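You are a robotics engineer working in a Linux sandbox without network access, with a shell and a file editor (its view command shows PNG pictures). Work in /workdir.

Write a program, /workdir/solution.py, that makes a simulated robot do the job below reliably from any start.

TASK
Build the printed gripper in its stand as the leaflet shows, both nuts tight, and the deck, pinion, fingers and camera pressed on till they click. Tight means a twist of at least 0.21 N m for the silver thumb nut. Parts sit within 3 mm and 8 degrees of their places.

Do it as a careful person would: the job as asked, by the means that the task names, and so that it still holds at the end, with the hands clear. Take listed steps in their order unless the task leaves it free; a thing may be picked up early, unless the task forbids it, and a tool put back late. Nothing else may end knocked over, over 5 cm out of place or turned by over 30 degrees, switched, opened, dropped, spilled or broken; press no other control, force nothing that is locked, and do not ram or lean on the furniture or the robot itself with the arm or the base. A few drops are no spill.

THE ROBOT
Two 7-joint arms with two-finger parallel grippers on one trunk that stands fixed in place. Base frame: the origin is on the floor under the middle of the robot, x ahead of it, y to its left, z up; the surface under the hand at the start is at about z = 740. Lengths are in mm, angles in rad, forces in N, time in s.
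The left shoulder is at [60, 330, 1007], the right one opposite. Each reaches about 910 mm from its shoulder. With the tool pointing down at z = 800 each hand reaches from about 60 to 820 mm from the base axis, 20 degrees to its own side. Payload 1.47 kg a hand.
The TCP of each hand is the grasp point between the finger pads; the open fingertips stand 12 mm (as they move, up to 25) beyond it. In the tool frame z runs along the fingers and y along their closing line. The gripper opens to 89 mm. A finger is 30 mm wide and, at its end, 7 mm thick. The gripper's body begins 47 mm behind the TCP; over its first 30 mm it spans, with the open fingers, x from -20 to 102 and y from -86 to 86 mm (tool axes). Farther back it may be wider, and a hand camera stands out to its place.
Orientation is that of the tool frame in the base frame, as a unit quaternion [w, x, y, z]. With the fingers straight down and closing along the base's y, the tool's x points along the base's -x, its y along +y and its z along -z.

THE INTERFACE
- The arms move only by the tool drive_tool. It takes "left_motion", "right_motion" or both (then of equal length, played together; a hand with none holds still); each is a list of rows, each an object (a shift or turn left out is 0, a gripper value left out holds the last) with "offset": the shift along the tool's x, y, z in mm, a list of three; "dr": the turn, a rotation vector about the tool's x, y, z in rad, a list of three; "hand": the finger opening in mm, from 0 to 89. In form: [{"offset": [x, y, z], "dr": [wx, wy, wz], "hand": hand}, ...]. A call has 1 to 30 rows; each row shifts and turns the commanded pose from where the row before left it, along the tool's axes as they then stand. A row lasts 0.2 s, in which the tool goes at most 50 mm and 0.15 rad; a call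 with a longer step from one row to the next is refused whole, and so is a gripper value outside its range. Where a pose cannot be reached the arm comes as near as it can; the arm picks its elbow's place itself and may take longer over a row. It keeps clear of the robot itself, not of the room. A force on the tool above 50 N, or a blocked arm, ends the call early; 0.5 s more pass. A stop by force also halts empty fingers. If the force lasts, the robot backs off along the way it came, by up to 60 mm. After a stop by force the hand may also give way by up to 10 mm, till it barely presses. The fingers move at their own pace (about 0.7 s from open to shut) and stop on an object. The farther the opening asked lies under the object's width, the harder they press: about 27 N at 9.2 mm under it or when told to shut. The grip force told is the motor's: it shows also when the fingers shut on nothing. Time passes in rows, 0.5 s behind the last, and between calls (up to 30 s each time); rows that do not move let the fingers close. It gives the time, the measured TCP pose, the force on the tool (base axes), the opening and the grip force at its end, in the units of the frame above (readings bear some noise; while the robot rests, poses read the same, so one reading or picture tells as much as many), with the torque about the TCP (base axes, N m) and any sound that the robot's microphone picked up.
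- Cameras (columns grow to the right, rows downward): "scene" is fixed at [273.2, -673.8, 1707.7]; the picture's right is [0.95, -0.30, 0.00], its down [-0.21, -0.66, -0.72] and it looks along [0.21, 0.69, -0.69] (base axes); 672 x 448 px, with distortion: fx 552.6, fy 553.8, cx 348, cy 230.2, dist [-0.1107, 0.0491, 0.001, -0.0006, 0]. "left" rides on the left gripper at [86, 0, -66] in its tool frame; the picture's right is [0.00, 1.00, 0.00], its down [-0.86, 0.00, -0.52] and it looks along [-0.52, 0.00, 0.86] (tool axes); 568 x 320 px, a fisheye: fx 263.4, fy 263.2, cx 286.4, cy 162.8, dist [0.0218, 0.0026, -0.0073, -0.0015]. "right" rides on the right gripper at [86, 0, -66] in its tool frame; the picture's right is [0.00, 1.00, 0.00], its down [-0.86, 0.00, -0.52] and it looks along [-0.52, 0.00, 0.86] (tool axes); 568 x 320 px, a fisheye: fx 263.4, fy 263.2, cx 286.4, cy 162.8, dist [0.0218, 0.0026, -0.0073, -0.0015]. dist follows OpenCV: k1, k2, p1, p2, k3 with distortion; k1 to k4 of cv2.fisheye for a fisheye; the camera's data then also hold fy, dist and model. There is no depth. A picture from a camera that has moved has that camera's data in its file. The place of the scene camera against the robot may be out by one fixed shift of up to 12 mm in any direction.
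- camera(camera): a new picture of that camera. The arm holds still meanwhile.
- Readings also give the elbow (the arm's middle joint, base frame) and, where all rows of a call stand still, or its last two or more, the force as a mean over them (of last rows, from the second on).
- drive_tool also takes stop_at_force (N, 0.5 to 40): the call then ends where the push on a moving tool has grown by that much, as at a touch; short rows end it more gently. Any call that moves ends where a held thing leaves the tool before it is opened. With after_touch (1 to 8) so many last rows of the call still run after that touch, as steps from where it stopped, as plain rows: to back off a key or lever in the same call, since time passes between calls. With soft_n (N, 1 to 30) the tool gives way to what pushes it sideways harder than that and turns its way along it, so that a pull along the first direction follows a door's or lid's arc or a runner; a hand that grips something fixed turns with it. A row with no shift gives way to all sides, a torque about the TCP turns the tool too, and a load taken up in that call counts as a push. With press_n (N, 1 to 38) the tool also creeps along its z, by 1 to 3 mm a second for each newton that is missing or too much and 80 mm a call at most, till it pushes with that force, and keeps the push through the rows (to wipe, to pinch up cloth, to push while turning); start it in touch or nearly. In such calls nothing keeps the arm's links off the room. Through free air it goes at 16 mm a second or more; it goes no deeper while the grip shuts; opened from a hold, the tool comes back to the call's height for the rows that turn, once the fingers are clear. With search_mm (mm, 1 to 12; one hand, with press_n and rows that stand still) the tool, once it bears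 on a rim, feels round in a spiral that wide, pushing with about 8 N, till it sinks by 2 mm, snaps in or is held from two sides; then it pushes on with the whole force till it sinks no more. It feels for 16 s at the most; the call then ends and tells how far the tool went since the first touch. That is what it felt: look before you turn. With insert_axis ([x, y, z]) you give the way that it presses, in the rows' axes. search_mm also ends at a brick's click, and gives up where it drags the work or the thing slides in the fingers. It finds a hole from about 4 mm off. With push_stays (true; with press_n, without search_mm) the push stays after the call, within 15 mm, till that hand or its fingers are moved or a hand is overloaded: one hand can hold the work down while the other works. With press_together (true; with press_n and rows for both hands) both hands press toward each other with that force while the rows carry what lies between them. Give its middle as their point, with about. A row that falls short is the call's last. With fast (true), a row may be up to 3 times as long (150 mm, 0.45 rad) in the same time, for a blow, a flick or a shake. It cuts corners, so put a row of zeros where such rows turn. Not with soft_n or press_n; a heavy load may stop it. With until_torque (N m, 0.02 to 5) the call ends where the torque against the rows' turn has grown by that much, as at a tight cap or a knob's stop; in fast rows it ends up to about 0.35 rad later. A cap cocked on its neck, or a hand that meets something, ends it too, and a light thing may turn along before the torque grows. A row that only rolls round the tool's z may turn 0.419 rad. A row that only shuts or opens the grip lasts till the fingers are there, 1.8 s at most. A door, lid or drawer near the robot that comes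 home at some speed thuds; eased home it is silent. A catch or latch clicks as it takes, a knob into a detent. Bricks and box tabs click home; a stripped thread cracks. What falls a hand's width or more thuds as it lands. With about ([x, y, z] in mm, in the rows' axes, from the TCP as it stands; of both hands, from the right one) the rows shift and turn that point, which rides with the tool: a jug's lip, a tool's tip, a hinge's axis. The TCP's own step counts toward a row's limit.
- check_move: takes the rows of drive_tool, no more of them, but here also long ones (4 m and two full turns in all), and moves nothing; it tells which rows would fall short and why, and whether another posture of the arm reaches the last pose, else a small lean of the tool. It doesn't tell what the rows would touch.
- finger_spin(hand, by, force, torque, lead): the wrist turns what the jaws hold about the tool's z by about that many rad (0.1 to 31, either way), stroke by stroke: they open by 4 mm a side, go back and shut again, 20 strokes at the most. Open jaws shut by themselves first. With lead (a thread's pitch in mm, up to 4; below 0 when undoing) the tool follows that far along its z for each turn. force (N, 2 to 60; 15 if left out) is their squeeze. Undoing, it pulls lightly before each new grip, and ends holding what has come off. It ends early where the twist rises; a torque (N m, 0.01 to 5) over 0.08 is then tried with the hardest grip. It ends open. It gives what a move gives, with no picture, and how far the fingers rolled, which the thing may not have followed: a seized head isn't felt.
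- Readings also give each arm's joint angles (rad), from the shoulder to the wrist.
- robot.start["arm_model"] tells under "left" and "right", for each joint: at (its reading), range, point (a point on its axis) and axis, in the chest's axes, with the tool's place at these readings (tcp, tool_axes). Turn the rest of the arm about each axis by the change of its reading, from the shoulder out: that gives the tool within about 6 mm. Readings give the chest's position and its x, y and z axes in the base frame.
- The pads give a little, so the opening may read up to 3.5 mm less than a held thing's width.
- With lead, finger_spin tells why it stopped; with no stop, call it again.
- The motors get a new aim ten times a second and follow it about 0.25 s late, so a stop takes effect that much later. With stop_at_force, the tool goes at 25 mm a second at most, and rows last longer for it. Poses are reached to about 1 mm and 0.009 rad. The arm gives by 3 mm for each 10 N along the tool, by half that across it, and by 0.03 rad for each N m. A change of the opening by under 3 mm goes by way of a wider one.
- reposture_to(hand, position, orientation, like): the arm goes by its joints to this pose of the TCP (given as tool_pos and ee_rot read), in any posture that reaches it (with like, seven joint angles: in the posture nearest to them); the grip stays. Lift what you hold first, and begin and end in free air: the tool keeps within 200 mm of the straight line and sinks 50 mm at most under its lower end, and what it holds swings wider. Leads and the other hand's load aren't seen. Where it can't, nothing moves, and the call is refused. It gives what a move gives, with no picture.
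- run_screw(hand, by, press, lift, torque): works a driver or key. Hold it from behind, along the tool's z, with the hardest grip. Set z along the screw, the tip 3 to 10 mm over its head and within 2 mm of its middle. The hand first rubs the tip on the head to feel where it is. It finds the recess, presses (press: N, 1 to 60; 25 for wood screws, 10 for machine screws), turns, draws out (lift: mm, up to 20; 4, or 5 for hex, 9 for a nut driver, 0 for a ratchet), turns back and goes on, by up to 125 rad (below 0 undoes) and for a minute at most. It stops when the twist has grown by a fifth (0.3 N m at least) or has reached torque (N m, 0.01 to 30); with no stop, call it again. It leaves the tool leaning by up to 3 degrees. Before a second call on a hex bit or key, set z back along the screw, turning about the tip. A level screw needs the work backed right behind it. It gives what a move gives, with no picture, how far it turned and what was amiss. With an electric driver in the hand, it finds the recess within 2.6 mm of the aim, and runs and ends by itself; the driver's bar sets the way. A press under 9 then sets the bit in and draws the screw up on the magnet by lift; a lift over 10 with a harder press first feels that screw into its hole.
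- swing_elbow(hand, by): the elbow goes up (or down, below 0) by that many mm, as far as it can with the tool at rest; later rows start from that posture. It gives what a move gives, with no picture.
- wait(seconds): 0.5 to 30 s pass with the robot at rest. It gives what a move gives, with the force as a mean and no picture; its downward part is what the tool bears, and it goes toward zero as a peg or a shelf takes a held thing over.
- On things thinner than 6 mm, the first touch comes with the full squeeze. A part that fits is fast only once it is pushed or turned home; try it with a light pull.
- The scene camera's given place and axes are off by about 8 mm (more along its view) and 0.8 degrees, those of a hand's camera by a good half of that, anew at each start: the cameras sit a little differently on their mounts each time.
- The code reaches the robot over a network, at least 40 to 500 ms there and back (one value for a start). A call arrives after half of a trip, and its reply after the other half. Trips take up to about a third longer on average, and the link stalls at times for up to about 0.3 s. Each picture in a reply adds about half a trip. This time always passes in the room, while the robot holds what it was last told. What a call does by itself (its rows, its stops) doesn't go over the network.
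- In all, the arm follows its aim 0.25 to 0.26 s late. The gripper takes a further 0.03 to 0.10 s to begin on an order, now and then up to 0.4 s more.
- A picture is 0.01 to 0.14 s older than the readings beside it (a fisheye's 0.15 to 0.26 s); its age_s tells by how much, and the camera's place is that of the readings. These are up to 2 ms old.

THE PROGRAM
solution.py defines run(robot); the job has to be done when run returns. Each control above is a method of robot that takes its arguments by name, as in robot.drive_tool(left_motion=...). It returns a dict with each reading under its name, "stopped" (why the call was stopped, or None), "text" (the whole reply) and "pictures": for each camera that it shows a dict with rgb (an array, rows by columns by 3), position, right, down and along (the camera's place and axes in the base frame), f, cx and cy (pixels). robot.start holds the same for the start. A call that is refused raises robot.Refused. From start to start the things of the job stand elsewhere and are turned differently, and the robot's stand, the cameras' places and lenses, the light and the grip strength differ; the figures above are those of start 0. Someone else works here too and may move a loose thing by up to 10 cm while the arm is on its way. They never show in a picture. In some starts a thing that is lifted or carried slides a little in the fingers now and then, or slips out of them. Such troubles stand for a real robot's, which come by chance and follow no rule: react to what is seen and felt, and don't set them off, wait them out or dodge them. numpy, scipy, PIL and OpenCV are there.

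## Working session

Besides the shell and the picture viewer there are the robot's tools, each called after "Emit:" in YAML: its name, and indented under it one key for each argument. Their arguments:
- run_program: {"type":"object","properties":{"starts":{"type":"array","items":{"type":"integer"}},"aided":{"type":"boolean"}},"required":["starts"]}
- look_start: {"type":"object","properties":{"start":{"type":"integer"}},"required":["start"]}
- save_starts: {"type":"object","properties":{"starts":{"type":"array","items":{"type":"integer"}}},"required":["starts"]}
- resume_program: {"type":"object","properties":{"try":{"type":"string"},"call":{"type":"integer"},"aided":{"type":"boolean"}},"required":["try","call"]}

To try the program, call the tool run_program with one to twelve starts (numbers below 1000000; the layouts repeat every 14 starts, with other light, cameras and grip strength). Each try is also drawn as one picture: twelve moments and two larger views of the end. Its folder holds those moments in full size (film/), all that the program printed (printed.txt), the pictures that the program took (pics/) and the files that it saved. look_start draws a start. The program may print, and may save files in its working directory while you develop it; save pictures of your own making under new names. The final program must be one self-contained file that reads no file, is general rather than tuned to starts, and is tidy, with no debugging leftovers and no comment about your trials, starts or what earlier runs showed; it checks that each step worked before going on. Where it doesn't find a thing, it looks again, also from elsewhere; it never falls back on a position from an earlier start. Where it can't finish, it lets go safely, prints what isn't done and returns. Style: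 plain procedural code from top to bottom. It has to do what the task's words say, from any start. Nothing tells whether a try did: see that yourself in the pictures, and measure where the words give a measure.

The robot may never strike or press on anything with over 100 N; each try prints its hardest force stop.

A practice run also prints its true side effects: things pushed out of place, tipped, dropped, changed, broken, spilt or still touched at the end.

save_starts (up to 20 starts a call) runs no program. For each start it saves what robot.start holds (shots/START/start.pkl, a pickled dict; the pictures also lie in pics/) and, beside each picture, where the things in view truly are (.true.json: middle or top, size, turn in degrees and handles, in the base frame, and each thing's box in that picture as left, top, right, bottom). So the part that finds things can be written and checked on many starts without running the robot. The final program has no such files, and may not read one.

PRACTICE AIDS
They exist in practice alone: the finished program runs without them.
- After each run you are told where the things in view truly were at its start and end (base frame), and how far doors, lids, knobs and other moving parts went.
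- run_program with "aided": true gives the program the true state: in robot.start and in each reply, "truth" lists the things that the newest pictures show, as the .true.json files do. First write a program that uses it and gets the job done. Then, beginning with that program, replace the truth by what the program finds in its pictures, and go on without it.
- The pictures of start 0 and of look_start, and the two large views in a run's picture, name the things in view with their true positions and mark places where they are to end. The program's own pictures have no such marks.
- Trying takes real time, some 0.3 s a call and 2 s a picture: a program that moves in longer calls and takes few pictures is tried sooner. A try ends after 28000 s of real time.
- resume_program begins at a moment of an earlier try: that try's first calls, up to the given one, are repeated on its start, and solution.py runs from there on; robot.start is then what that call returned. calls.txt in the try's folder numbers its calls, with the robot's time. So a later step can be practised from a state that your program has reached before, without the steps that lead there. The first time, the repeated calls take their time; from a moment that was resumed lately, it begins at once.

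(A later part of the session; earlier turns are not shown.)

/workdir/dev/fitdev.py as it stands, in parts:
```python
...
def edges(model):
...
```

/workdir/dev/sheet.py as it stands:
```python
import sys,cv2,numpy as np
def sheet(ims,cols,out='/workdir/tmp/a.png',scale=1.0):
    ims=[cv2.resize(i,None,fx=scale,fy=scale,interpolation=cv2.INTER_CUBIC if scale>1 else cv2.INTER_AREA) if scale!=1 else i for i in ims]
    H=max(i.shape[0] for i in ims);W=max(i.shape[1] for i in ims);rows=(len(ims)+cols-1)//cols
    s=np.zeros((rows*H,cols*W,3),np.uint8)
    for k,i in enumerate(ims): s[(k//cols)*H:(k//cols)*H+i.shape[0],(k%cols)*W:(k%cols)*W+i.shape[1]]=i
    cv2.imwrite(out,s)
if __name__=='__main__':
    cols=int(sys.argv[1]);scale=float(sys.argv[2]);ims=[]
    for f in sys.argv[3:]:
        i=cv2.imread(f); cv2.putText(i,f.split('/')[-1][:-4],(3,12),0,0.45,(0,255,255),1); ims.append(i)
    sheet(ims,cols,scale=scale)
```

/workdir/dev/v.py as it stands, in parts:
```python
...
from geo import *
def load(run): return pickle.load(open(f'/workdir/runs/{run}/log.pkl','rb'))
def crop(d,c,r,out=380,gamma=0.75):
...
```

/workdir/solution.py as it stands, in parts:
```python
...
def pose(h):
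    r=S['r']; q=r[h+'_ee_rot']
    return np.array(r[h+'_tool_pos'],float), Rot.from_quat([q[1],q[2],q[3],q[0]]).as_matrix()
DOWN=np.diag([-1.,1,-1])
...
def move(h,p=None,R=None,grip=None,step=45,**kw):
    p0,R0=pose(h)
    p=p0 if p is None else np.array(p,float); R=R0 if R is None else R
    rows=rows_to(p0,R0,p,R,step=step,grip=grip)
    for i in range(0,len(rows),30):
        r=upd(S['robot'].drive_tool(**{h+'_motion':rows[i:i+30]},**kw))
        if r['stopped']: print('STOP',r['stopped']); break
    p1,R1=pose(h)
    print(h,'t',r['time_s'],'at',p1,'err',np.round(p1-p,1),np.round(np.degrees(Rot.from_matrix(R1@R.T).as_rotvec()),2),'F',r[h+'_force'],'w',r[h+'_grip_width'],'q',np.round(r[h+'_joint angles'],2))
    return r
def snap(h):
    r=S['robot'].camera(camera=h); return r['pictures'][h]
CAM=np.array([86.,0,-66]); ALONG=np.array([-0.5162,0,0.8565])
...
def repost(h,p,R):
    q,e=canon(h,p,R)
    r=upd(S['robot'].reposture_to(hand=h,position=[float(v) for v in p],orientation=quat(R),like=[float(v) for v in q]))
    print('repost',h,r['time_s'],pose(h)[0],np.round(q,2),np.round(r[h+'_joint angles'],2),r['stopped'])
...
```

View /workdir/tmp/a.png

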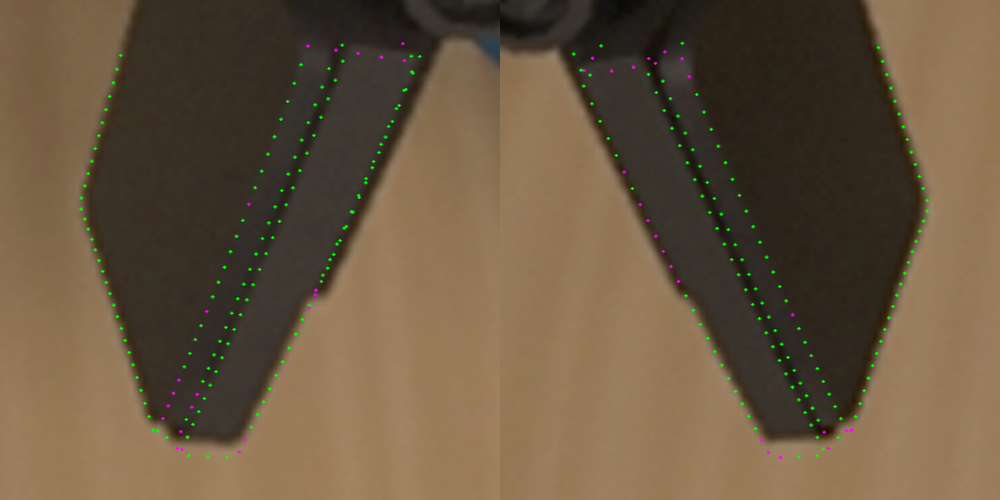

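```bash
cd /workdir; mkdir -p src
cat > src/10_head.py <<'E'
"""Builds the printed gripper in its stand, step by step as the leaflet shows.

Every part is found by fitting its shape to the edges in the hand cameras' pictures.
The left hand puts the parts in from straight above. A part that it cannot take like
that is first set down in front of the stand, by either hand.

Poses are 4 x 4 matrices. Lengths are in mm, angles in degrees, joint angles in rad.
"""
import itertools

import cv2
import numpy as np
from scipy import ndimage
from scipy.spatial.transform import Rotation

HANDS = ("left", "right")
W = {}  # the robot, its last readings and all that is known of the table


class Trouble(Exception):
    """A step did not work."""


# ---------------------------------------------------------------- poses

def shift(x=0.0, y=0.0, z=0.0):
    T = np.eye(4)
    T[:3, 3] = x, y, z
    return T


def turn(x=0.0, y=0.0, z=0.0):
    T = np.eye(4)
    T[:3, :3] = cv2.Rodrigues(np.radians([x, y, z]))[0]
    return T


def nudge(v):
    return shift(*v[:3]) @ turn(*v[3:6])


def inv(T):
    return np.linalg.inv(T)


def apply(T, points):
    return np.asarray(points, float) @ T[:3, :3].T + T[:3, 3]


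def rotvec(T):
    return np.degrees(Rotation.from_matrix(T[:3, :3]).as_rotvec())


def wrap(angle, period=360.0):
    return (angle + period / 2) % period - period / 2


def heading(T):
    return np.degrees(np.arctan2(T[1, 0], T[0, 0]))


def lean(T):
    return np.degrees(np.arccos(np.clip(T[2, 2], -1, 1)))


def apart(A, B):
    return np.hypot(*(A[:2, 3] - B[:2, 3]))


DOWN = turn(y=180)

E
cat > src/20_shapes.py <<'E'

# ---------------------------------------------------------------- shapes

def rect(x0, x1, y0, y1):
    return np.array([[x0, y0], [x1, y0], [x1, y1], [x0, y1]], float)


def circle(r, x=0.0, n=20):
    a = np.arange(n) * 2 * np.pi / n
    return np.c_[x + r * np.cos(a), r * np.sin(a)]


def rounded(hx, hy, r, n=3):
    corners = []
    for k, (sx, sy) in enumerate([(1, 1), (-1, 1), (-1, -1), (1, -1)]):
        a = (k + np.arange(n + 1) / n) * np.pi / 2
        corners.append(np.c_[sx * (hx - r) + r * np.cos(a), sy * (hy - r) + r * np.sin(a)])
    return np.vstack(corners)


def level(outline, z):
    return np.c_[np.asarray(outline, float), np.full(len(outline), float(z))]


def prism(outline, z0, z1, top=None):
    return np.stack([level(outline, z0), level(outline if top is None else top, z1)])


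def box(x0, x1, y0, y1, z0, z1, taper=0.0):
    return prism(rect(x0, x1, y0, y1), z0, z1, rect(x0 + taper, x1 - taper, y0 + taper, y1 - taper))


def faces(solid):
    """The normals and offsets of a convex solid's faces: sides, bottom, top."""
    low, high = solid
    normals = np.cross(np.roll(low, -1, 0) - low, high - low)
    normals = np.vstack([normals / np.linalg.norm(normals, axis=1, keepdims=True), [0, 0, -1], [0, 0, 1]])
    return normals, np.sum(normals * np.vstack([low, low[:1], high[:1]]), axis=1)


def within(hulls, points, margin=0.0):
    return np.any([np.all(points @ n.T <= d + margin, axis=-1) for n, d in hulls], axis=0)


def shape(solids, marks=(), step=1.5):
    """Convex solids and outlines drawn on them, with points along their edges and over their skin."""
    hulls = [faces(s) for s in solids]
    lines = [(a, b, (0, 0, 1), (0, 0, 1)) for m in marks for a, b in zip(m, np.roll(m, -1, 0))]
    skin = []
    for (low, high), (n, _) in zip(solids, hulls):
        for i in range(len(low)):
            lines += [(low[i - 1], low[i], n[:-2][i - 1], n[-2]), (high[i - 1], high[i], n[:-2][i - 1], n[-1]),
                      (low[i], high[i], n[i], n[:-2][i - 1])]
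        lo, hi = low.min(0), np.maximum(low.max(0), high.max(0))
        grid = np.stack(np.meshgrid(*[np.linspace(a + 0.6, b - 0.6, 2 + int((b - a) / (2.5 * step)))
                                      for a, b in zip(lo, hi)]), -1).reshape(-1, 3)
        skin.append(grid[within([faces((low, high))], grid) & ~within([faces((low, high))], grid, -2.5)])
    lines = np.array(lines, float)
    length = np.linalg.norm(lines[:, 1] - lines[:, 0], axis=1)
    counts = np.maximum(1, np.round(length / step)).astype(int)
    start, end, n1, n2 = np.repeat(lines, counts, 0).transpose(1, 0, 2)
    points = start + np.concatenate([(np.arange(k) + 0.5) / k for k in counts])[:, None] * (end - start)
    along = (end - start) / np.repeat(length, counts)[:, None]
    a = (np.arange(24)[:, None] + 0.5) * np.pi / 12
    ring = n1[:, None] * np.cos(a) + np.cross(along, n1)[:, None] * np.sin(a)
    filled = within(hulls, points[:, None] + 0.2 * ring).mean(1)
    drawn = np.all(n1 == n2, axis=1)
    smooth = (np.sum(n1 * n2, axis=1) > 0.85) & ~drawn
    keep = drawn | (filled < 0.47) | (smooth & (filled < 0.55))
    corners = np.vstack([s.reshape(-1, 3) for s in solids])
    return dict(solids=solids, hulls=hulls, corners=corners, skin=np.vstack(skin), points=points[keep],
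                along=along[keep], n1=n1[keep], n2=n2[keep], smooth=smooth[keep], drawn=drawn[keep],
                middle=(corners.min(0) + corners.max(0)) / 2, size=np.ptp(corners, axis=0))


def part_shapes():
    """Each part as it sits in the gripper, its origin under its middle. x is to the right, y to the back."""
    pocket = [[-28.6, -22.6], [18.8, -22.6], [28.6, -12.8], [28.6, 22.6], [-28.6, 22.6]]
    keyed_wall = [[18.4, -22], [18.6, -22], [28, -12.6], [28, 22], [18.4, 22]]
    channel = np.array([[-46.5, -23.3], [28.3, -23.3], [28.3, -9.8], [15.9, -9.8], [15.9, 9.8], [46.5, 9.8]])
    slot = rect(13.3, 46.9, 14.1, 23.3)
    tooth = level([[9.1, -1.85], [13.9, -0.35], [13.9, 0.35], [9.1, 1.85]], 0)
    rack_tooth = np.array([[-2.35, -1.8], [-0.55, -6.3], [0.55, -6.3], [2.35, -1.8]])
    return dict(
        stand=shape([box(-49.4, 49.4, -41.4, 41.4, 0, 8), box(-36, 36, -30, 30, 8, 16),
                     box(49.4, 68.5, -11.7, 11.7, 0, 4.3), box(-68.5, -49.4, -11.7, 11.7, 0, 4.3)],
                    [level(pocket, 16)], 2.5),
        case=shape([box(-18.4, 18.4, -22, 22, 0, 5), box(-18.4, 18.4, -22, -18.1, 5, 10),
                    box(-18.4, 18.4, 18.1, 22, 5, 10), box(-28, -18.4, -22, 22, 0, 42), prism(keyed_wall, 0, 42),
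                    box(20.2, 26.2, -3, 3, 42, 46.3), box(20.2, 26.2, -3, 3, 46.3, 47.4, 1),
                    box(-26.2, -20.2, -7, 7, 42, 46.3), box(-26.2, -20.2, -7, 7, 46.3, 47.4, 1)], step=2),
        motor=shape([prism(rounded(17.6, 17.6, 4, 1), 0, 34), prism(circle(11), 34, 36),
                     prism(circle(2.5, n=12), 36, 60)], step=2),
        deck=shape([prism(rounded(84, 27, 6.4), 0, 18.8), box(-11, 11, -48, -27, 0, 15.5),
                    box(-23, 23, 27, 42.5, 0, 15.5), prism(circle(2.9, 74, 12), 18.8, 30),
                    prism(circle(2.9, -74, 12), 18.8, 30)],
                   [level(np.vstack([channel, -channel]), 18.8), level(rect(-6.3, 6.3, -44.4, -31.8), 15.5),
                    level(rect(-18.3, 18.3, 35.5, 37.5), 15.5)], 2.5),
        pinion=shape([prism(circle(9.6), 0, 9.6), prism(circle(8.1), 9.6, 21)]
                     + [prism(apply(turn(z=30 * k), tooth)[:, :2], 0, 9.6) for k in range(12)],
                     [level(circle(2.75, n=12), 21)]),
        rack=shape([box(-27, 27, -1.8, 6.5, 0, 10.3), box(15.3, 27, -1.7, 6.5, 10.3, 36.3),
                    box(15.3, 27, -1.7, 6.5, 36.3, 38, 1.3)]
                   + [prism(rack_tooth + [-24.6 + 2 * np.pi * k, 0], 0, 10.3) for k in range(8)]),
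        cover=shape([prism(rounded(84, 27, 6.6), 0, 5)],
                    [level(m, 5) for m in (slot, -slot, circle(8.65), circle(3.3, 74, 12), circle(3.3, -74, 12))], 2),
        nut=shape([prism(circle(7.5), 0, 12.7), prism(circle(13.6), 12.7, 22.8)], [level(circle(3.5, n=12), 22.8)]),
        finger=shape([box(-13, 13, -17.5, 17.5, 0, 18.8), box(-13, -3.2, -17.5, -1.7, 18.8, 56.5),
                      box(-13, -3.2, -17.5, -1.7, 56.5, 58, 1.5)]),
        tip=shape([box(-8.4, 8.4, -11.35, 11.35, 0, 23.2), box(-8.4, 8.4, -11.35, 11.35, 23.2, 25, 1.5)]),
        board=shape([box(-18, 18, -0.8, 0.8, 0, 40), box(-11, 11, -6.5, 6.5, 21.8, 37.6)]),
        mast=shape([box(-6, 6, -6, 6, 0, 50), prism(circle(3.85, n=16), 50, 57.8),
                    prism(circle(3.85, n=16), 57.8, 59, circle(2.8, n=16))]),
        camera=shape([prism(circle(13), 0, 18.3), prism(circle(13), 18.3, 20, circle(12)), prism(circle(6.8), 20, 25.6)]),
        block=shape([box(-85, 20, -18, 18, 0, 12)], [level(rect(-72.5, -36.2, -0.9, 0.9), 12)], 2.5))


SHAPES = part_shapes()


def fingertip(opening):
    """How far the fingertips stand beyond the TCP."""
    return -25.0 + 50.0 * np.sqrt(1 - ((opening - 22.0) / 100.0) ** 2)


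def hand_solids(opening):
    """The fingers and the gripper's body in the tool frame."""
    y, z = opening / 2, fingertip(opening)
    solids = [box(-29, 29, -52, 52, -75, -44), box(-38, 38, -52, 52, -185, -75), box(-57, -30, -25, 25, -119, -79),
              box(72, 109, -14, 14, -98, -61), box(30, 75, -6, 6, -122, -80)]
    for x, y0, y1, z0, z1 in ((16, 0, 6.7, -39, 0), (9, 6.7, 12.5, -39, -9), (15, 0, 15, -70, -39),
                              (8, 15, 30, -72, -48), (8, 30, 50, -85, -57)):
        solids += [box(-x, x, y + y0, y + y1, z + z0, z + z1), box(-x, x, -y - y1, -y - y0, z + z0, z + z1)]
    return solids

E
cat > src/30_vision.py <<'E'

# ---------------------------------------------------------------- pictures

def as_view(hand, picture):
    """A hand camera's picture, with the camera's nominal pose and the tool's pose."""
    u, _, vt = np.linalg.svd(np.array([picture[k] for k in ("right", "down", "along")], float).T)
    nominal = shift(*picture["position"])
    nominal[:3, :3] = u @ vt
    rgb = picture["rgb"].astype(np.float32)
    W["mount"].setdefault(hand, inv(tool_pose(hand)) @ nominal)
    return dict(hand=hand, nominal=nominal, tool=nominal @ inv(W["mount"][hand]), opening=opening_of(hand), rgb=rgb,
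                tone=np.sqrt(rgb * 255), focal=np.array([picture["f"], picture["fy"]]),
                centre=np.array([picture["cx"], picture["cy"]]), dist=np.array(picture["dist"], float))


def camera_pose(view):
    return view["nominal"] @ W["camera_error"][view["hand"]]


def pixels(view, points):
    """Where points in the camera's frame show in its fisheye picture."""
    r = np.hypot(points[..., 0], points[..., 1]) + 1e-9
    angle = np.minimum(np.arctan2(r, points[..., 2]), 1.5)
    scale = angle * np.polyval(np.r_[view["dist"][::-1], 1], angle * angle) / r
    return points[..., :2] * scale[..., None] * view["focal"] + view["centre"]


def in_picture(view, uv, border=4):
    h, w = view["rgb"].shape[:2]
    return ((np.abs(uv[..., 0] - w / 2) < w / 2 - border) & (np.abs(uv[..., 1] - h / 2) < h / 2 - border)
            & (np.linalg.norm((uv - view["centre"]) / view["focal"], axis=-1) < 1.0))


def sample(image, uv):
    """The image's values at the given pixels, which may be in an array of any shape."""
    flat = uv.reshape(-1, 2).astype(np.float32)
    padded = np.resize(flat, (len(flat) // 1000 + 1, 1000, 2))
    values = cv2.remap(image, padded, None, cv2.INTER_LINEAR, borderMode=cv2.BORDER_REPLICATE)
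    return values.reshape((-1,) + image.shape[2:])[:len(flat)].reshape(uv.shape[:-1] + image.shape[2:])


def hidden(hulls, points, eye, margin=-0.05):
    """Which points have one of the convex hulls between them and the eye."""
    rays = eye - points
    covered = np.zeros(len(points), bool)
    for normals, offsets in hulls:
        rate = rays @ normals.T
        t = (offsets + margin - points @ normals.T) / np.where(np.abs(rate) < 1e-9, 1e-9, rate)
        covered |= np.maximum(np.where(rate < 0, t, -1).max(1), 1e-3) < np.where(rate >= 0, t, 1).min(1)
    return covered


def behind(view, T, points, others=()):
    """Which points of a thing at T are out of the picture, or behind the fingers or other things."""
    eye, world = camera_pose(view)[:3, 3], apply(T, points)
    covered = ~in_picture(view, pixels(view, apply(inv(camera_pose(view)), world)))
    if "fingers" not in view:
        view["fingers"] = [faces(s) for s in hand_solids(view["opening"])[5:]]
    back = inv(view["tool"])
    covered |= hidden(view["fingers"], apply(back, world), apply(back, eye), 0.8)
    for kind, U in others:
        back, other = inv(U), SHAPES[kind]
        local, local_eye = apply(back, world), apply(back, eye)
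        ray = local.mean(0) - local_eye
        miss = np.linalg.norm(np.cross(other["middle"] - local_eye, ray)) / np.linalg.norm(ray)
        if miss < (np.linalg.norm(other["size"]) + np.linalg.norm(np.ptp(local, axis=0))) / 2:
            covered |= hidden(other["hulls"], local, local_eye, -0.3)
    return covered


def visible_edges(kind, T, view, others=(), every=1):
    """Points on the part's edges that the view shows, and the edges' directions, in the part's frame."""
    s = SHAPES[kind]
    eye = apply(inv(T), camera_pose(view)[:3, 3])
    facing1, facing2 = (np.sum((eye - s["points"]) * s[n], axis=1) > 0 for n in ("n1", "n2"))
    k = np.flatnonzero(np.where(s["smooth"], facing1 != facing2, facing1 | facing2))[::every]
    k = k[~hidden(s["hulls"], s["points"][k], eye)]
    k = k[~behind(view, T, s["points"][k], others)] if len(k) else k
    return s["points"][k], s["along"][k]


def edge_pixels(view, to_camera, points, along):
    """The pixels of edge points and the edges' normals in the picture."""
    uv = pixels(view, apply(to_camera, points))
    tangent = pixels(view, apply(to_camera, points + 0.1 * along)) - uv
    return uv, tangent[:, ::-1] * [1, -1] / (np.linalg.norm(tangent, axis=1, keepdims=True) + 1e-9)


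def nearest_edges(view, uv, normals, spread):
    """How far along each normal the likeliest edge of the picture lies, and its contrast."""
    s = np.arange(-2 * spread - 1, 2 * spread + 1.01, 0.5)
    across = uv[:, None] + s[:, None] * normals[:, None]
    side = normals[:, None, ::-1] * [1, -1]
    profile = sum(sample(view["tone"], across + k * side) for k in (-1, 0, 1)) / 3
    slope = np.linalg.norm(profile[:, 2:] - profile[:, :-2], axis=2)
    peak = (slope[:, 1:-1] >= slope[:, 2:]) & (slope[:, 1:-1] > slope[:, :-2])
    merit = np.sqrt(slope[:, 1:-1]) * peak * np.exp(-0.5 * (s[2:-2] / spread) ** 2)
    i, k = np.arange(len(uv)), merit.argmax(1) + 1
    a, b, c = slope[i, k - 1], slope[i, k], slope[i, k + 1]
    return s[k + 1] + 0.25 * (a - c) / np.minimum(a - 2 * b + c, -1e-6), b * (merit.max(1) > 0)


def fit_edges(sights, frames, sigma, spreads):
    """Finds the parameters, each near 0 within its sigma, that put model edges on the pictures' edges.

    sights lists (view, points, along); frames(parameters) gives each one's pose in its camera.
    Returns the parameters and the share of the points that have an edge under them.
    """
    x, sigma = np.zeros(len(sigma)), np.asarray(sigma, float)
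    free = np.flatnonzero(sigma)
    support = [np.zeros(1)]
    for spread in spreads:
        H, g, support = np.diag(sigma[free] ** -2.0), -x[free] / sigma[free] ** 2, [np.zeros(1)]
        now, varied = frames(x), [frames(x + 0.01 * np.eye(len(x))[j]) for j in free]
        for i, (view, points, along) in enumerate(sights):
            if len(points) == 0:
                continue
            uv, normals = edge_pixels(view, now[i], points, along)
            miss, contrast = nearest_edges(view, uv, normals, spread)
            weight = np.clip((contrast - 2) / 15, 0, 1) / (1 + (2 * miss / spread) ** 2) ** 2
            J = np.array([np.sum((pixels(view, apply(f[i], points)) - uv) * normals, axis=1) / 0.01 for f in varied])
            H, g = H + (J * weight) @ J.T, g + J @ (weight * miss)
            support.append(np.clip((contrast - 2) / 6, 0, 1) * np.exp(-0.5 * (miss / 0.7) ** 2))
        x[free] += np.linalg.solve(H, g)
    return x, np.concatenate(support).mean()


def refine(kind, T, views, sigma=(5, 5, 0, 0, 0, 10), others=(), spreads=(3, 2, 1.5, 1, 1), axes=None):
    """Fits a part's pose near T. sigma holds its freedom along and about the axes (the base's, if none)."""
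    pivot = shift(*apply(T, SHAPES[kind]["middle"]))
    if axes is not None:
        pivot[:3, :3] = axes[:3, :3]
    rest = inv(pivot) @ T
    sights = [(v,) + visible_edges(kind, T, v, others) for v in views]
    cameras = [inv(camera_pose(v)) @ pivot for v in views]
    x, support = fit_edges(sights, lambda x: [c @ nudge(x) @ rest for c in cameras], sigma, spreads)
    return pivot @ nudge(x) @ rest, support

E
cat > dev/build.sh <<'E'
#!/bin/bash
cd /workdir; cat src/[0-9]*.py > solution.py
E
cat > dev/rt.py <<'E'
"""dev: load the run-time code with stubs, and logged pictures as views"""
import glob,pickle,json,os
os.environ['OMP_NUM_THREADS']='1'
for _f in sorted(glob.glob('/workdir/src/[0-9]*.py')): exec(compile(open(_f).read(),_f,'exec'))
from sheet import sheet
np.set_printoptions(precision=2,suppress=True,linewidth=170)
def reset(): W.clear(); W.update(mount={},camera_error={h:np.eye(4) for h in HANDS},table=740.)
def setread(h,p,R,w):
    q=Rotation.from_matrix(R).as_quat(); W.setdefault('read',{}).update({h+'_tool_pos':p,h+'_ee_rot':[q[3],*q[:3]],h+'_grip_width':w})
if 'tool_pose' not in globals():
    def tool_pose(h):
        q=W['read'][h+'_ee_rot']; T=shift(*W['read'][h+'_tool_pos']); T[:3,:3]=Rotation.from_quat([*q[1:],q[0]]).as_matrix(); return T
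    def opening_of(h): return W['read'][h+'_grip_width']
def logview(d):
    h=d['hand']; setread(h,*d['poses'][h],d['w'][h]); v=as_view(h,d); v['tag']=d['tag']; return v
def startviews(s):
    st=pickle.load(open(f'/workdir/shots/{s}/start.pkl','rb')); W['read']=st
    return [dict(as_view(h,st['pictures'][h]),tag='start_'+h) for h in HANDS]
def loadlog(run): return [logview(d) for d in pickle.load(open(f'/workdir/runs/{run}/log.pkl','rb')) if d['hand']!='scene']
FLAT=shift(0,20,6.5)@turn(x=90)
def truepose(t):
    k=t['name'].split()[-1]; s=SHAPES[k]; R=turn(z=t['yaw'])@(turn(x=90) if t['tilt']==90 else np.eye(4))
    T=shift(*t['centre'])@R@shift(*-s['middle']); 
    if k not in('cover','mast'): T[2,3]+=740-apply(T,s['corners'])[:,2].min()
    return k,T
def truths(s):
    T={}
    for c in ['left','right','scene']:
        for t in json.load(open(f'/workdir/shots/{s%14}/pics/000_{c}.true.json'))['things']: T[(t['name'],tuple(t['centre']))]=t
    return [truepose(t) for t in T.values()]
def draw(view,things,out=None,gamma=.7,others=(),pad=16):
    o=view['rgb'][:,:,::-1]; U=[pixels(view,apply(inv(camera_pose(view))@T,visible_edges(k,T,view,others)[0])) for k,T in things]
    A=np.vstack(U) if U else np.zeros((0,2))
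    if out and len(A): c=(A.min(0)+A.max(0))/2;k=out/(np.ptp(A,axis=0).max()+pad);size=(out,out)
    else: c=np.array([284,160]);k=1.5;size=(852,480)
    M=np.array([[-k,0,size[0]/2+k*c[0]],[0,-k,size[1]/2+k*c[1]]])
    o=(255*(np.clip(cv2.warpAffine(o,M,size,flags=cv2.INTER_CUBIC),0,255)/255)**gamma).astype(np.uint8)
    for u in A@M[:,:2].T+M[:,2]: cv2.circle(o,tuple(np.round(u*8).astype(int)),6,(0,255,0),-1,cv2.LINE_AA,3)
    cv2.putText(o,view.get('tag',''),(3,14),0,0.45,(0,255,255),1); return o
E
cd dev; cat > c1.py <<'E'
from rt import *
import time
# colour statistics relative to the table
A={}
for s in range(14):
    reset(); TT=truths(s); V=startviews(s)
    if s in (0,2,6,13): V+=[v for v in loadlog(f'004_start{s}') if v['tag'].startswith('survey')]
    for v in V:
        g=np.stack(np.meshgrid(np.arange(330,800,8.),np.arange(-150,420,8.),[740.]),-1).reshape(-1,3)
        g=g[~behind(v,np.eye(4),g)]; col=sample(v['rgb'],pixels(v,apply(inv(camera_pose(v)),g))); wood=np.median(col,0)
        A.setdefault('woodrgb',[]).append(wood[None]); A.setdefault('wood',[]).append(np.log((col+6)/(wood+6)))
        for k,T in TT:
            if behind(v,T,SHAPES[k]['corners'],[(a,b) for a,b in TT if b is not T]).any() or np.linalg.norm(camera_pose(v)[:3,3]-T[:3,3])>520: continue
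            T,sc=refine(k,T,[v],spreads=(4,3,2,1))
            if sc<0.4: continue
            m=np.zeros((320,568),np.uint8)
            for so in SHAPES[k]['solids']: cv2.fillConvexPoly(m,cv2.convexHull(np.round(pixels(v,apply(inv(camera_pose(v))@T,so.reshape(-1,3)))).astype(np.int32)),1)
            m=cv2.erode(m,np.ones((3,3)))>0
            A.setdefault(k,[]).append(np.log((v['rgb'][m]+6)/(wood+6)))
print(np.vstack(A.pop('woodrgb'))[::3].round().astype(int).tolist())
for k,a in A.items():
    n=len(a);a=np.vstack(a); f=np.c_[a[:,0]-a[:,1],a[:,2]-a[:,1],a.max(1),a.mean(1)]
    print(f'{k:7s}',n,' | '.join(str(np.percentile(f[:,i],[5,25,50,75,95])) for i in (0,1,3)))
E
OMP_NUM_THREADS=1 python3 c1.py
```

```text
[[151, 116, 79], [154, 120, 81], [157, 124, 85], [151, 114, 77], [145, 109, 72], [143, 104, 66], [162, 127, 82], [159, 124, 79], [183, 144, 102], [161, 129, 90], [133, 100, 66], [155, 127, 88], [169, 128, 79], [155, 125, 83], [138, 106, 74], [149, 118, 84]]
wood    48 [-0.22 -0.03 -0.01  0.01  0.03] | [-0.05 -0.02 -0.    0.03  0.3 ] | [-0.81 -0.12 -0.    0.07  0.17]
case    20 [-0.22 -0.2  -0.18 -0.14 -0.07] | [0.11 0.23 0.28 0.31 0.33] | [-1.18 -0.79 -0.57 -0.34 -0.13]
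tip     55 [-0.2  -0.17 -0.13 -0.05  0.05] | [-0.11  0.11  0.24  0.31  0.34] | [-1.84 -1.45 -1.14 -0.96 -0.77]
rack    45 [0.14 0.4  0.44 0.48 0.57] | [-1.03 -0.7  -0.58 -0.43 -0.1 ] | [-1.18 -0.72 -0.48 -0.32 -0.14]
pinion  25 [-0.04 -0.01  0.01  0.04  0.11] | [-1.95 -1.2  -0.87 -0.63 -0.17] | [-1.29 -0.79 -0.46 -0.17  0.02]
camera  19 [-0.2  -0.    0.11  0.19  0.28] | [0.2  0.5  0.69 0.84 0.98] | [-1.28 -0.91 -0.65 -0.43 -0.12]
finger  42 [0.39 0.67 0.83 0.94 1.07] | [-0.17 -0.03  0.07  0.16  0.23] | [-1.25 -0.9  -0.69 -0.54 -0.3 ]
motor   24 [-0.18 -0.15 -0.13 -0.03  0.06] | [-0.15  0.05  0.15  0.19  0.24] | [-1.59 -0.49 -0.16 -0.01  0.26]
mast    18 [-1.36 -1.18 -1.01 -0.75 -0.3 ] | [0.12 0.19 0.25 0.28 0.33] | [-1.27 -0.88 -0.69 -0.52 -0.25]
board   23 [-1.16 -0.96 -0.78 -0.41 -0.12] | [-0.37 -0.25 -0.19 -0.12  0.02] | [-0.95 -0.66 -0.46 -0.28 -0.08]
nut     49 [-0.2  -0.17 -0.15 -0.12 -0.01] | [0.   0.16 0.19 0.22 0.27] | [-0.51 -0.05  0.05  0.24  0.63]
cover   13 [-0.19 -0.18 -0.18 -0.17 -0.14] | [0.19 0.22 0.24 0.25 0.26] | [-0.91  0.38  0.43  0.46  0.54]
deck    9 [-1.41 -1.04 -0.98 -0.89 -0.41] | [0.47 0.63 0.66 0.69 0.77] | [-1.35 -0.85 -0.55 -0.46 -0.36]
```

```bash
cd /workdir; cat > src/35_find.py <<'E'

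# ---------------------------------------------------------------- finding things

# Tints are log(red / green) and log(blue / green), less those of the table's wood.
TINTS = dict(rack=(0.44, -0.58), pinion=(0.0, -0.9), camera=(0.11, 0.7), finger=(0.83, 0.07), mast=(-1.0, 0.25),
             board=(-0.8, -0.19), deck=(-1.0, 0.66))
GREY = np.array([-0.17, 0.25])
# The range of log brightness of the grey things, less that of the wood.
GREYS = dict(tip=(-9, -0.65), case=(-1.5, 0.0), motor=(-9, 9), nut=(-0.6, 9), cover=(0.05, 9), stand=(-9, 9),
             block=(-9, -0.4))
COUNTS = dict(case=1, motor=1, deck=1, pinion=1, rack=2, cover=1, nut=2, finger=2, tip=2, board=1, mast=1, camera=1)
# The turn about its upright axis after which a part looks the same (0 for a round one).
PERIODS = dict(motor=90, pinion=30, cover=180, nut=0, tip=180, board=180, mast=90, camera=0)
HOLDER_HEIGHTS = dict(cover=14.3, mast=4.0)


def ramp(x, x0, x1):
    return np.clip((x - x0) / (x1 - x0), 0, 1)


def tints(view):
    """The picture's tints and brightness, relative to the wood's."""
    if "tints" not in view:
        log = np.log(cv2.GaussianBlur(view["rgb"], (0, 0), 0.6) + 6)
        tint, light = log[..., [0, 2]] - log[..., 1:2], log.mean(2)
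        if view["hand"] not in W["wood"]:
            grid = np.mgrid[330:800:8, -150:420:8, W["table"]:W["table"] + 1].reshape(3, -1).T
            grid = grid[~behind(view, np.eye(4), grid)]
            W["wood"][view["hand"]] = np.median(sample(tint, pixels(view, apply(inv(camera_pose(view)), grid))), 0)
        tint = tint - W["wood"][view["hand"]]
        wood = np.linalg.norm(tint, axis=2) < 0.07
        view["tints"] = tint, light - np.median(light[wood] if wood.sum() > 500 else light)
    return view["tints"]


def likeness(view, kind):
    """How much each pixel has the colour of that kind of thing, from 0 to 1."""
    if ("like", kind) not in view:
        tint, light = tints(view)
        if kind == "wood":
            like = ramp(tint @ GREY / (GREY @ GREY), 0.5, 0.3) * ramp(np.linalg.norm(tint, axis=2), 0.35, 0.2)
            like *= ramp(light, -1.3, -0.9)
        else:
            colour = np.array(TINTS.get(kind, GREY))
            share = tint @ colour / (colour @ colour)
            aside = np.abs(tint @ [colour[1], -colour[0]]) / (colour @ colour)
            if kind in TINTS:
                like = ramp(share, 0.3, 0.55) * ramp(aside / np.maximum(share, 0.3), 0.4, 0.2)
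            else:
                like = np.maximum(ramp(share, 0.3, 0.55), ramp(light, -0.9, -1.3)) * ramp(share, 2.2, 1.7)
                like *= ramp(aside, 0.9, 0.55) * ramp(light, GREYS[kind][0] - 0.2, GREYS[kind][0])
                like *= ramp(light, GREYS[kind][1] + 0.2, GREYS[kind][1])
        view["like", kind] = like.astype(np.float32)
    return view["like", kind]


def silhouette(kind, T, view):
    mask = np.zeros(view["rgb"].shape[:2], np.uint8)
    to_camera = inv(camera_pose(view)) @ T
    for solid in SHAPES[kind]["solids"]:
        corners = solid.reshape(-1, 3)
        uv = pixels(view, apply(to_camera, np.vstack([corners, (corners + np.roll(corners, 1, 0)) / 2])))
        cv2.fillConvexPoly(mask, cv2.convexHull(np.round(uv * 8).astype(np.int32)), 1, shift=3)
    return mask


def shown(kind, T, view, others=()):
    """The share of a part that is in the picture and not behind something else."""
    points = SHAPES[kind]["skin"]
    return 1 - behind(view, T, points[::1 + len(points) // 60], others).mean()


def colour_match(kind, T, view, others=()):
    """Whether the part's colour fills its outline at T and ends there."""
    like, points = likeness(view, kind), SHAPES[kind]["skin"]
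    points = points[~behind(view, T, points, others)]
    if len(points) < 3:
        return 0.0
    inside = sample(like, pixels(view, apply(inv(camera_pose(view)) @ T, points))).mean()
    mask = silhouette(kind, T, view)
    ring = cv2.dilate(mask, np.ones((9, 9))) > cv2.dilate(mask, np.ones((3, 3)))
    return inside * (1 - 0.8 * like[ring].mean()) if ring.any() else 0.0


def resting_poses(kind, toppled=False):
    """The ways a part lies on the table, its middle over the origin, each with the period of its turn."""
    s = SHAPES[kind]
    if kind == "board":
        tilts = [(turn(x=90), 360)] if not toppled else []
    elif toppled:
        sides = {0: 1, 30: 1, 90: 1, 180: 2}.get(PERIODS.get(kind), 4)
        tilts = [(turn(x=90) @ turn(z=90 * k), 360) for k in range(sides)] + [(turn(x=180), PERIODS.get(kind, 360))]
    else:
        tilts = [(np.eye(4), PERIODS.get(kind, 360))]
    poses = []
    for tilt, period in tilts:
        T = tilt @ shift(*-s["middle"])
        T[2, 3] -= apply(T, s["corners"])[:, 2].min()
        poses.append((T, period))
    if kind in HOLDER_HEIGHTS and not toppled:
        poses.append((shift(z=HOLDER_HEIGHTS[kind]) @ poses[0][0], poses[0][1]))
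    return poses


def edge_maps(view, kind, corner, size, zoom):
    """A shrunk window of the picture: its edges in 8 directions, and its likeness to the kind's colour."""
    M = np.array([[zoom, 0, -zoom * corner[0]], [0, zoom, -zoom * corner[1]]])
    tone, like = (cv2.warpAffine(cv2.GaussianBlur(image, (0, 0), 0.45 / zoom), M, (size, size),
                                 borderMode=cv2.BORDER_REPLICATE) for image in (view["tone"], likeness(view, kind)))
    gx, gy = (cv2.Sobel(tone, cv2.CV_32F, *d) / 8 for d in ((1, 0), (0, 1)))
    full = np.linalg.norm([gx, gy], axis=(0, 3)) + 1e-6
    maps = []
    for a in np.arange(8) * np.pi / 8:
        part = np.linalg.norm(gx * np.cos(a) + gy * np.sin(a), axis=2) / full
        maps.append(cv2.GaussianBlur(ramp(full, 1.5, 10) * part ** 4, (0, 0), 0.8))
    return np.array(maps), like


def search(kind, place, radius, views, rests, others=(), turns=None):
    """The best fit of a part lying near the place in one of the resting poses: (score, pose)."""
    s = SHAPES[kind]
    extent = np.linalg.norm(s["size"]) / 2
    base = shift(place[0], place[1], W["table"])
    middle = apply(base @ rests[0][0], s["middle"])
    windows, step = [], 0.0
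    for view in views:
        to_camera = inv(camera_pose(view))
        uv = pixels(view, apply(to_camera, middle + np.vstack([np.zeros(3), np.eye(3)])))
        scale = np.linalg.norm(uv[1:] - uv[0], axis=1).max()
        zoom = min(1.0, 26 / (extent * scale))
        size = int(2.6 * zoom * scale * (extent + radius)) + 12
        corner = uv[0] - size / 2 / zoom
        windows.append((view, to_camera, corner, zoom, size, (uv[1:3] - uv[0]) * zoom,
                        *edge_maps(view, kind, corner, size, zoom)))
        step += 1.4 / (zoom * scale) / len(views)
    n = int(np.ceil(radius / step))
    moves = np.mgrid[-n:n + 1, -n:n + 1].reshape(2, -1).T * step
    skin, found = s["skin"][::1 + len(s["skin"]) // 40], []
    for index, (rest, period) in enumerate(rests):
        for angle in (np.arange(0, max(period, 1), 7.5) if turns is None else turns):
            T, score = base @ turn(z=angle) @ rest, np.zeros(len(moves))
            for view, to_camera, corner, zoom, size, jacobian, maps, like in windows:
                points, along = visible_edges(kind, T, view, others, 2)
                if len(points) < 8:
                    continue
                uv, normals = edge_pixels(view, to_camera @ T, points, along)
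                bins = np.round(np.arctan2(normals[:, 1], normals[:, 0]) * 8 / np.pi).astype(int) % 8
                uv = np.vstack([uv, pixels(view, apply(to_camera @ T, skin))])
                at = np.clip((uv - corner) * zoom + (moves @ jacobian)[:, None] + 0.5, 0, size - 1).astype(int)
                u, v, k = at[..., 0], at[..., 1], len(bins)
                score += maps[bins, v[:, :k], u[:, :k]].mean(1) * (0.3 + like[v[:, k:], u[:, k:]].mean(1))
            found.append((score.max(), index, angle, shift(*moves[score.argmax()]) @ T))
    tried, best = [], (0.0, base @ rests[0][0])
    coarse = 2 / min(w[3] for w in windows)
    for _, index, angle, T in sorted(found, key=lambda f: -f[0]):
        if len(tried) < 3 + len(rests) // 2 and all(
                i != index or abs(wrap(a - angle, max(rests[index][1], 1))) > 20 for i, a in tried):
            tried.append((index, angle))
            T, _ = refine(kind, T, views, others=others, spreads=(coarse, max(coarse / 2, 1.5)))
            best = max(best, judge(kind, T, views, others), key=lambda b: b[0])
    return best


def judge(kind, T, views, others=()):
    """Refines the pose of a part on the table and scores it by edges and colour: (score, pose)."""
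    T, support = refine(kind, T, views, others=others, spreads=(2, 1.5, 1, 1))
    return support * np.sqrt(np.mean([colour_match(kind, T, v, others) for v in views])), T


def table_grid(z=0.0):
    return np.mgrid[240:1000:4, -400:680:4, 0:1][..., 0].transpose(1, 2, 0) + [0, 0, W["table"] + z]


def colour_map(kind, views, z):
    """The likeness to a kind's colour over the table at the height z, and how many of the views show each cell."""
    grid, total, seen = table_grid(z), 0.0, 0.0
    for view in views:
        if "grid" not in view:
            cells = table_grid(10)[::2, ::2]
            clear = ~behind(view, np.eye(4), cells.reshape(-1, 3)).reshape(cells.shape[:2])
            view["grid"] = ndimage.binary_erosion(clear, border_value=1).repeat(2, 0).repeat(2, 1)
        local = apply(inv(camera_pose(view)), grid)
        weight = view["grid"] * (400 / np.linalg.norm(local, axis=2)) ** 2
        total, seen = total + weight * sample(likeness(view, kind), pixels(view, local)), seen + weight
    return total / np.maximum(seen, 1e-6), seen


def best_views(kind, T, views, count=2):
    """The views that show a part at T nearest and most fully."""
    merit = [shown(kind, T, v) ** 3 / np.linalg.norm(camera_pose(v)[:3, 3] - T[:3, 3]) for v in views]
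    return [views[i] for i in np.argsort(merit)[::-1][:count] if merit[i] > 0.4 * max(merit)]


def candidates(kind, views, allowed, count, others=(), toppled=False):
    """Fits of a kind of part at the likeliest blobs of its colour in the allowed cells: [(score, pose)]."""
    rests = resting_poses(kind, toppled)
    if not rests:
        return []
    size = np.abs(rests[-1][0][:3, :3]) @ SHAPES[kind]["size"]
    like, _ = colour_map(kind, views, apply(rests[-1][0], SHAPES[kind]["middle"])[2] * (1.3 if kind == "nut" else 0.8))
    width = np.sqrt(size[0] * size[1]) / 4
    blobs = ndimage.gaussian_filter(like, 0.35 * width) - 0.8 * ndimage.gaussian_filter(like, 0.9 * width)
    peaks = np.argwhere((blobs == ndimage.maximum_filter(blobs, int(width) | 1)) & (blobs > 0.03) & allowed)
    found = []
    for i, j in sorted(peaks, key=lambda p: -blobs[tuple(p)])[:count]:
        place = table_grid()[i, j]
        near = best_views(kind, shift(*place) @ rests[-1][0], views)
        if near:
            found.append(search(kind, place, 6 + 0.2 * size[:2].max(), near, rests, others))
    return found

E
sed -i 's/table=740.)/table=740.,wood={})/' dev/rt.py; cd dev; cat > c2.py <<'E'
from rt import *
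import time,sys
ims=[]
for s in (0,2,6,13):
    reset(); TT=truths(s); V=[v for v in loadlog(f'004_start{s}') if v['tag'].startswith('survey')]
    wood,seen=colour_map('wood',V,0); ims.append(cv2.resize(np.dstack([wood,wood,np.minimum(seen/2,1)])[::-1,::-1]*255,None,fx=1.7,fy=1.7).astype(np.uint8))
    if s in (2,6): continue
    G=table_grid(); allowed=(G[...,0]<850)&(G[...,1]<(560 if s==13 else 470))&(G[...,1]>-260)
    for k in list(COUNTS)+['stand','block']:
        t0=time.time(); F=candidates(k,V,allowed,COUNTS.get(k,1)+(2 if k in TINTS else 4)); o=[]
        for sc,T in sorted(F,key=lambda f:-f[0]):
            kk,U=min(TT,key=lambda t:apart(t[1],T))
            o.append(f'{sc:.2f}'+(f'[{apart(U,T):.1f}mm {wrap(heading(T)-heading(U),max(1,PERIODS.get(k,360))):.0f}d z{T[2,3]-U[2,3]:.0f}]' if kk==k and apart(U,T)<30 else f'({kk if apart(U,T)<30 else T[:2,3].round()})'))
        print(s,k,f'{time.time()-t0:.1f}s',' '.join(o))
sheet(ims,4)
E
OMP_NUM_THREADS=1 python3 c2.py
```

```text
0 case 5.0s 0.41[3.6mm -1d z0] 0.27([608. 135.]) 0.23([757. -52.]) 0.18([ 655. -263.]) 0.17([ 595. -233.])
0 motor 1.7s 0.34(case) 0.25([752. -42.]) 0.21([764.  57.]) 0.20([609. 160.]) 0.18([744. 176.])
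0 deck 1.3s 0.57[4.6mm -1d z0]
0 pinion 0.3s 0.44[3.8mm -9d z0] 0.19([573. 142.])
0 rack 1.9s 0.45[3.7mm -1d z0] 0.43[4.0mm -4d z0]
0 cover 3.0s 0.62[4.5mm 0d z1] 0.16([595.  89.]) 0.06([588.  22.])
0 nut 0.5s 0.37[2.5mm 0d z0] 0.35(motor) 0.29(case) 0.21([772.  54.]) 0.19([740. 197.]) 0.15([604. 128.])
0 finger 2.2s 0.56[3.9mm 0d z0] 0.45[5.7mm 0d z0] 0.06([562. 334.])
0 tip 2.1s 0.38[3.3mm -86d z0] 0.32[2.4mm 2d z0] 0.29(case) 0.24([ 669. -235.]) 0.23(mast) 0.23([ 575. -235.])
0 board 0.7s 0.56[4.4mm -0d z0]
0 mast 1.3s 0.47[3.1mm -12d z-4] 0.29(deck) 0.20([693. 416.])
0 camera 0.2s 0.41[1.3mm 0d z0]
0 stand 3.9s 0.56([609. 139.]) 0.19(cover) 0.14([751. -79.]) 0.13(case)
0 block 3.5s 0.35(mast) 0.26([632. 109.]) 0.24(case) 0.22([ 654. -240.]) 0.08([547. 328.])
13 case 4.9s 0.38[7.0mm 2d z0] 0.24([ 636. -208.]) 0.24([660. 183.]) 0.21([234. -59.]) 0.19(mast)
13 motor 1.6s 0.35[7.3mm 0d z0] 0.27(case) 0.23([736.  74.]) 0.16([806. 134.]) 0.15([241. 338.])
13 deck 1.4s 0.37[10.3mm 1d z0]
13 pinion 0.4s 0.44[6.0mm 3d z0] 0.15([628. 193.])
13 rack 2.1s 0.58[9.5mm 0d z0] 0.52[9.7mm -0d z0]
13 cover 4.7s 0.59[2.0mm 2d z1] 0.26([328. 577.]) 0.17([646. 174.]) 0.06(nut) 0.05([640.  63.])
13 nut 0.4s 0.48[6.3mm -0d z0] 0.33(motor) 0.27([234. -44.]) 0.23([825.  -3.]) 0.17([305. 547.]) 0.08([243. -78.])
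13 finger 1.3s 0.44[5.0mm 4d z0] 0.37[3.3mm 10d z0]
13 tip 1.7s 0.45[6.5mm 1d z0] 0.24([231. -22.]) 0.22([ 253. -136.]) 0.20([229. 298.]) 0.18([230.  64.]) 0.15([248. 376.])
13 board 0.6s 0.56[3.5mm -1d z0]
13 mast 1.2s 0.42[6.6mm -3d z-4] 0.29(deck) 0.21(deck)
13 camera 0.2s 0.43[2.6mm -0d z0]
13 stand 3.9s 0.55([659. 195.]) 0.27(cover) 0.14(case) 0.13([ 633. -278.]) 0.12([210. -61.])
13 block 2.8s 0.59(mast) 0.23(case) 0.23([ 640. -184.]) 0.21([236.  -9.]) 0.19([669. 247.])
```

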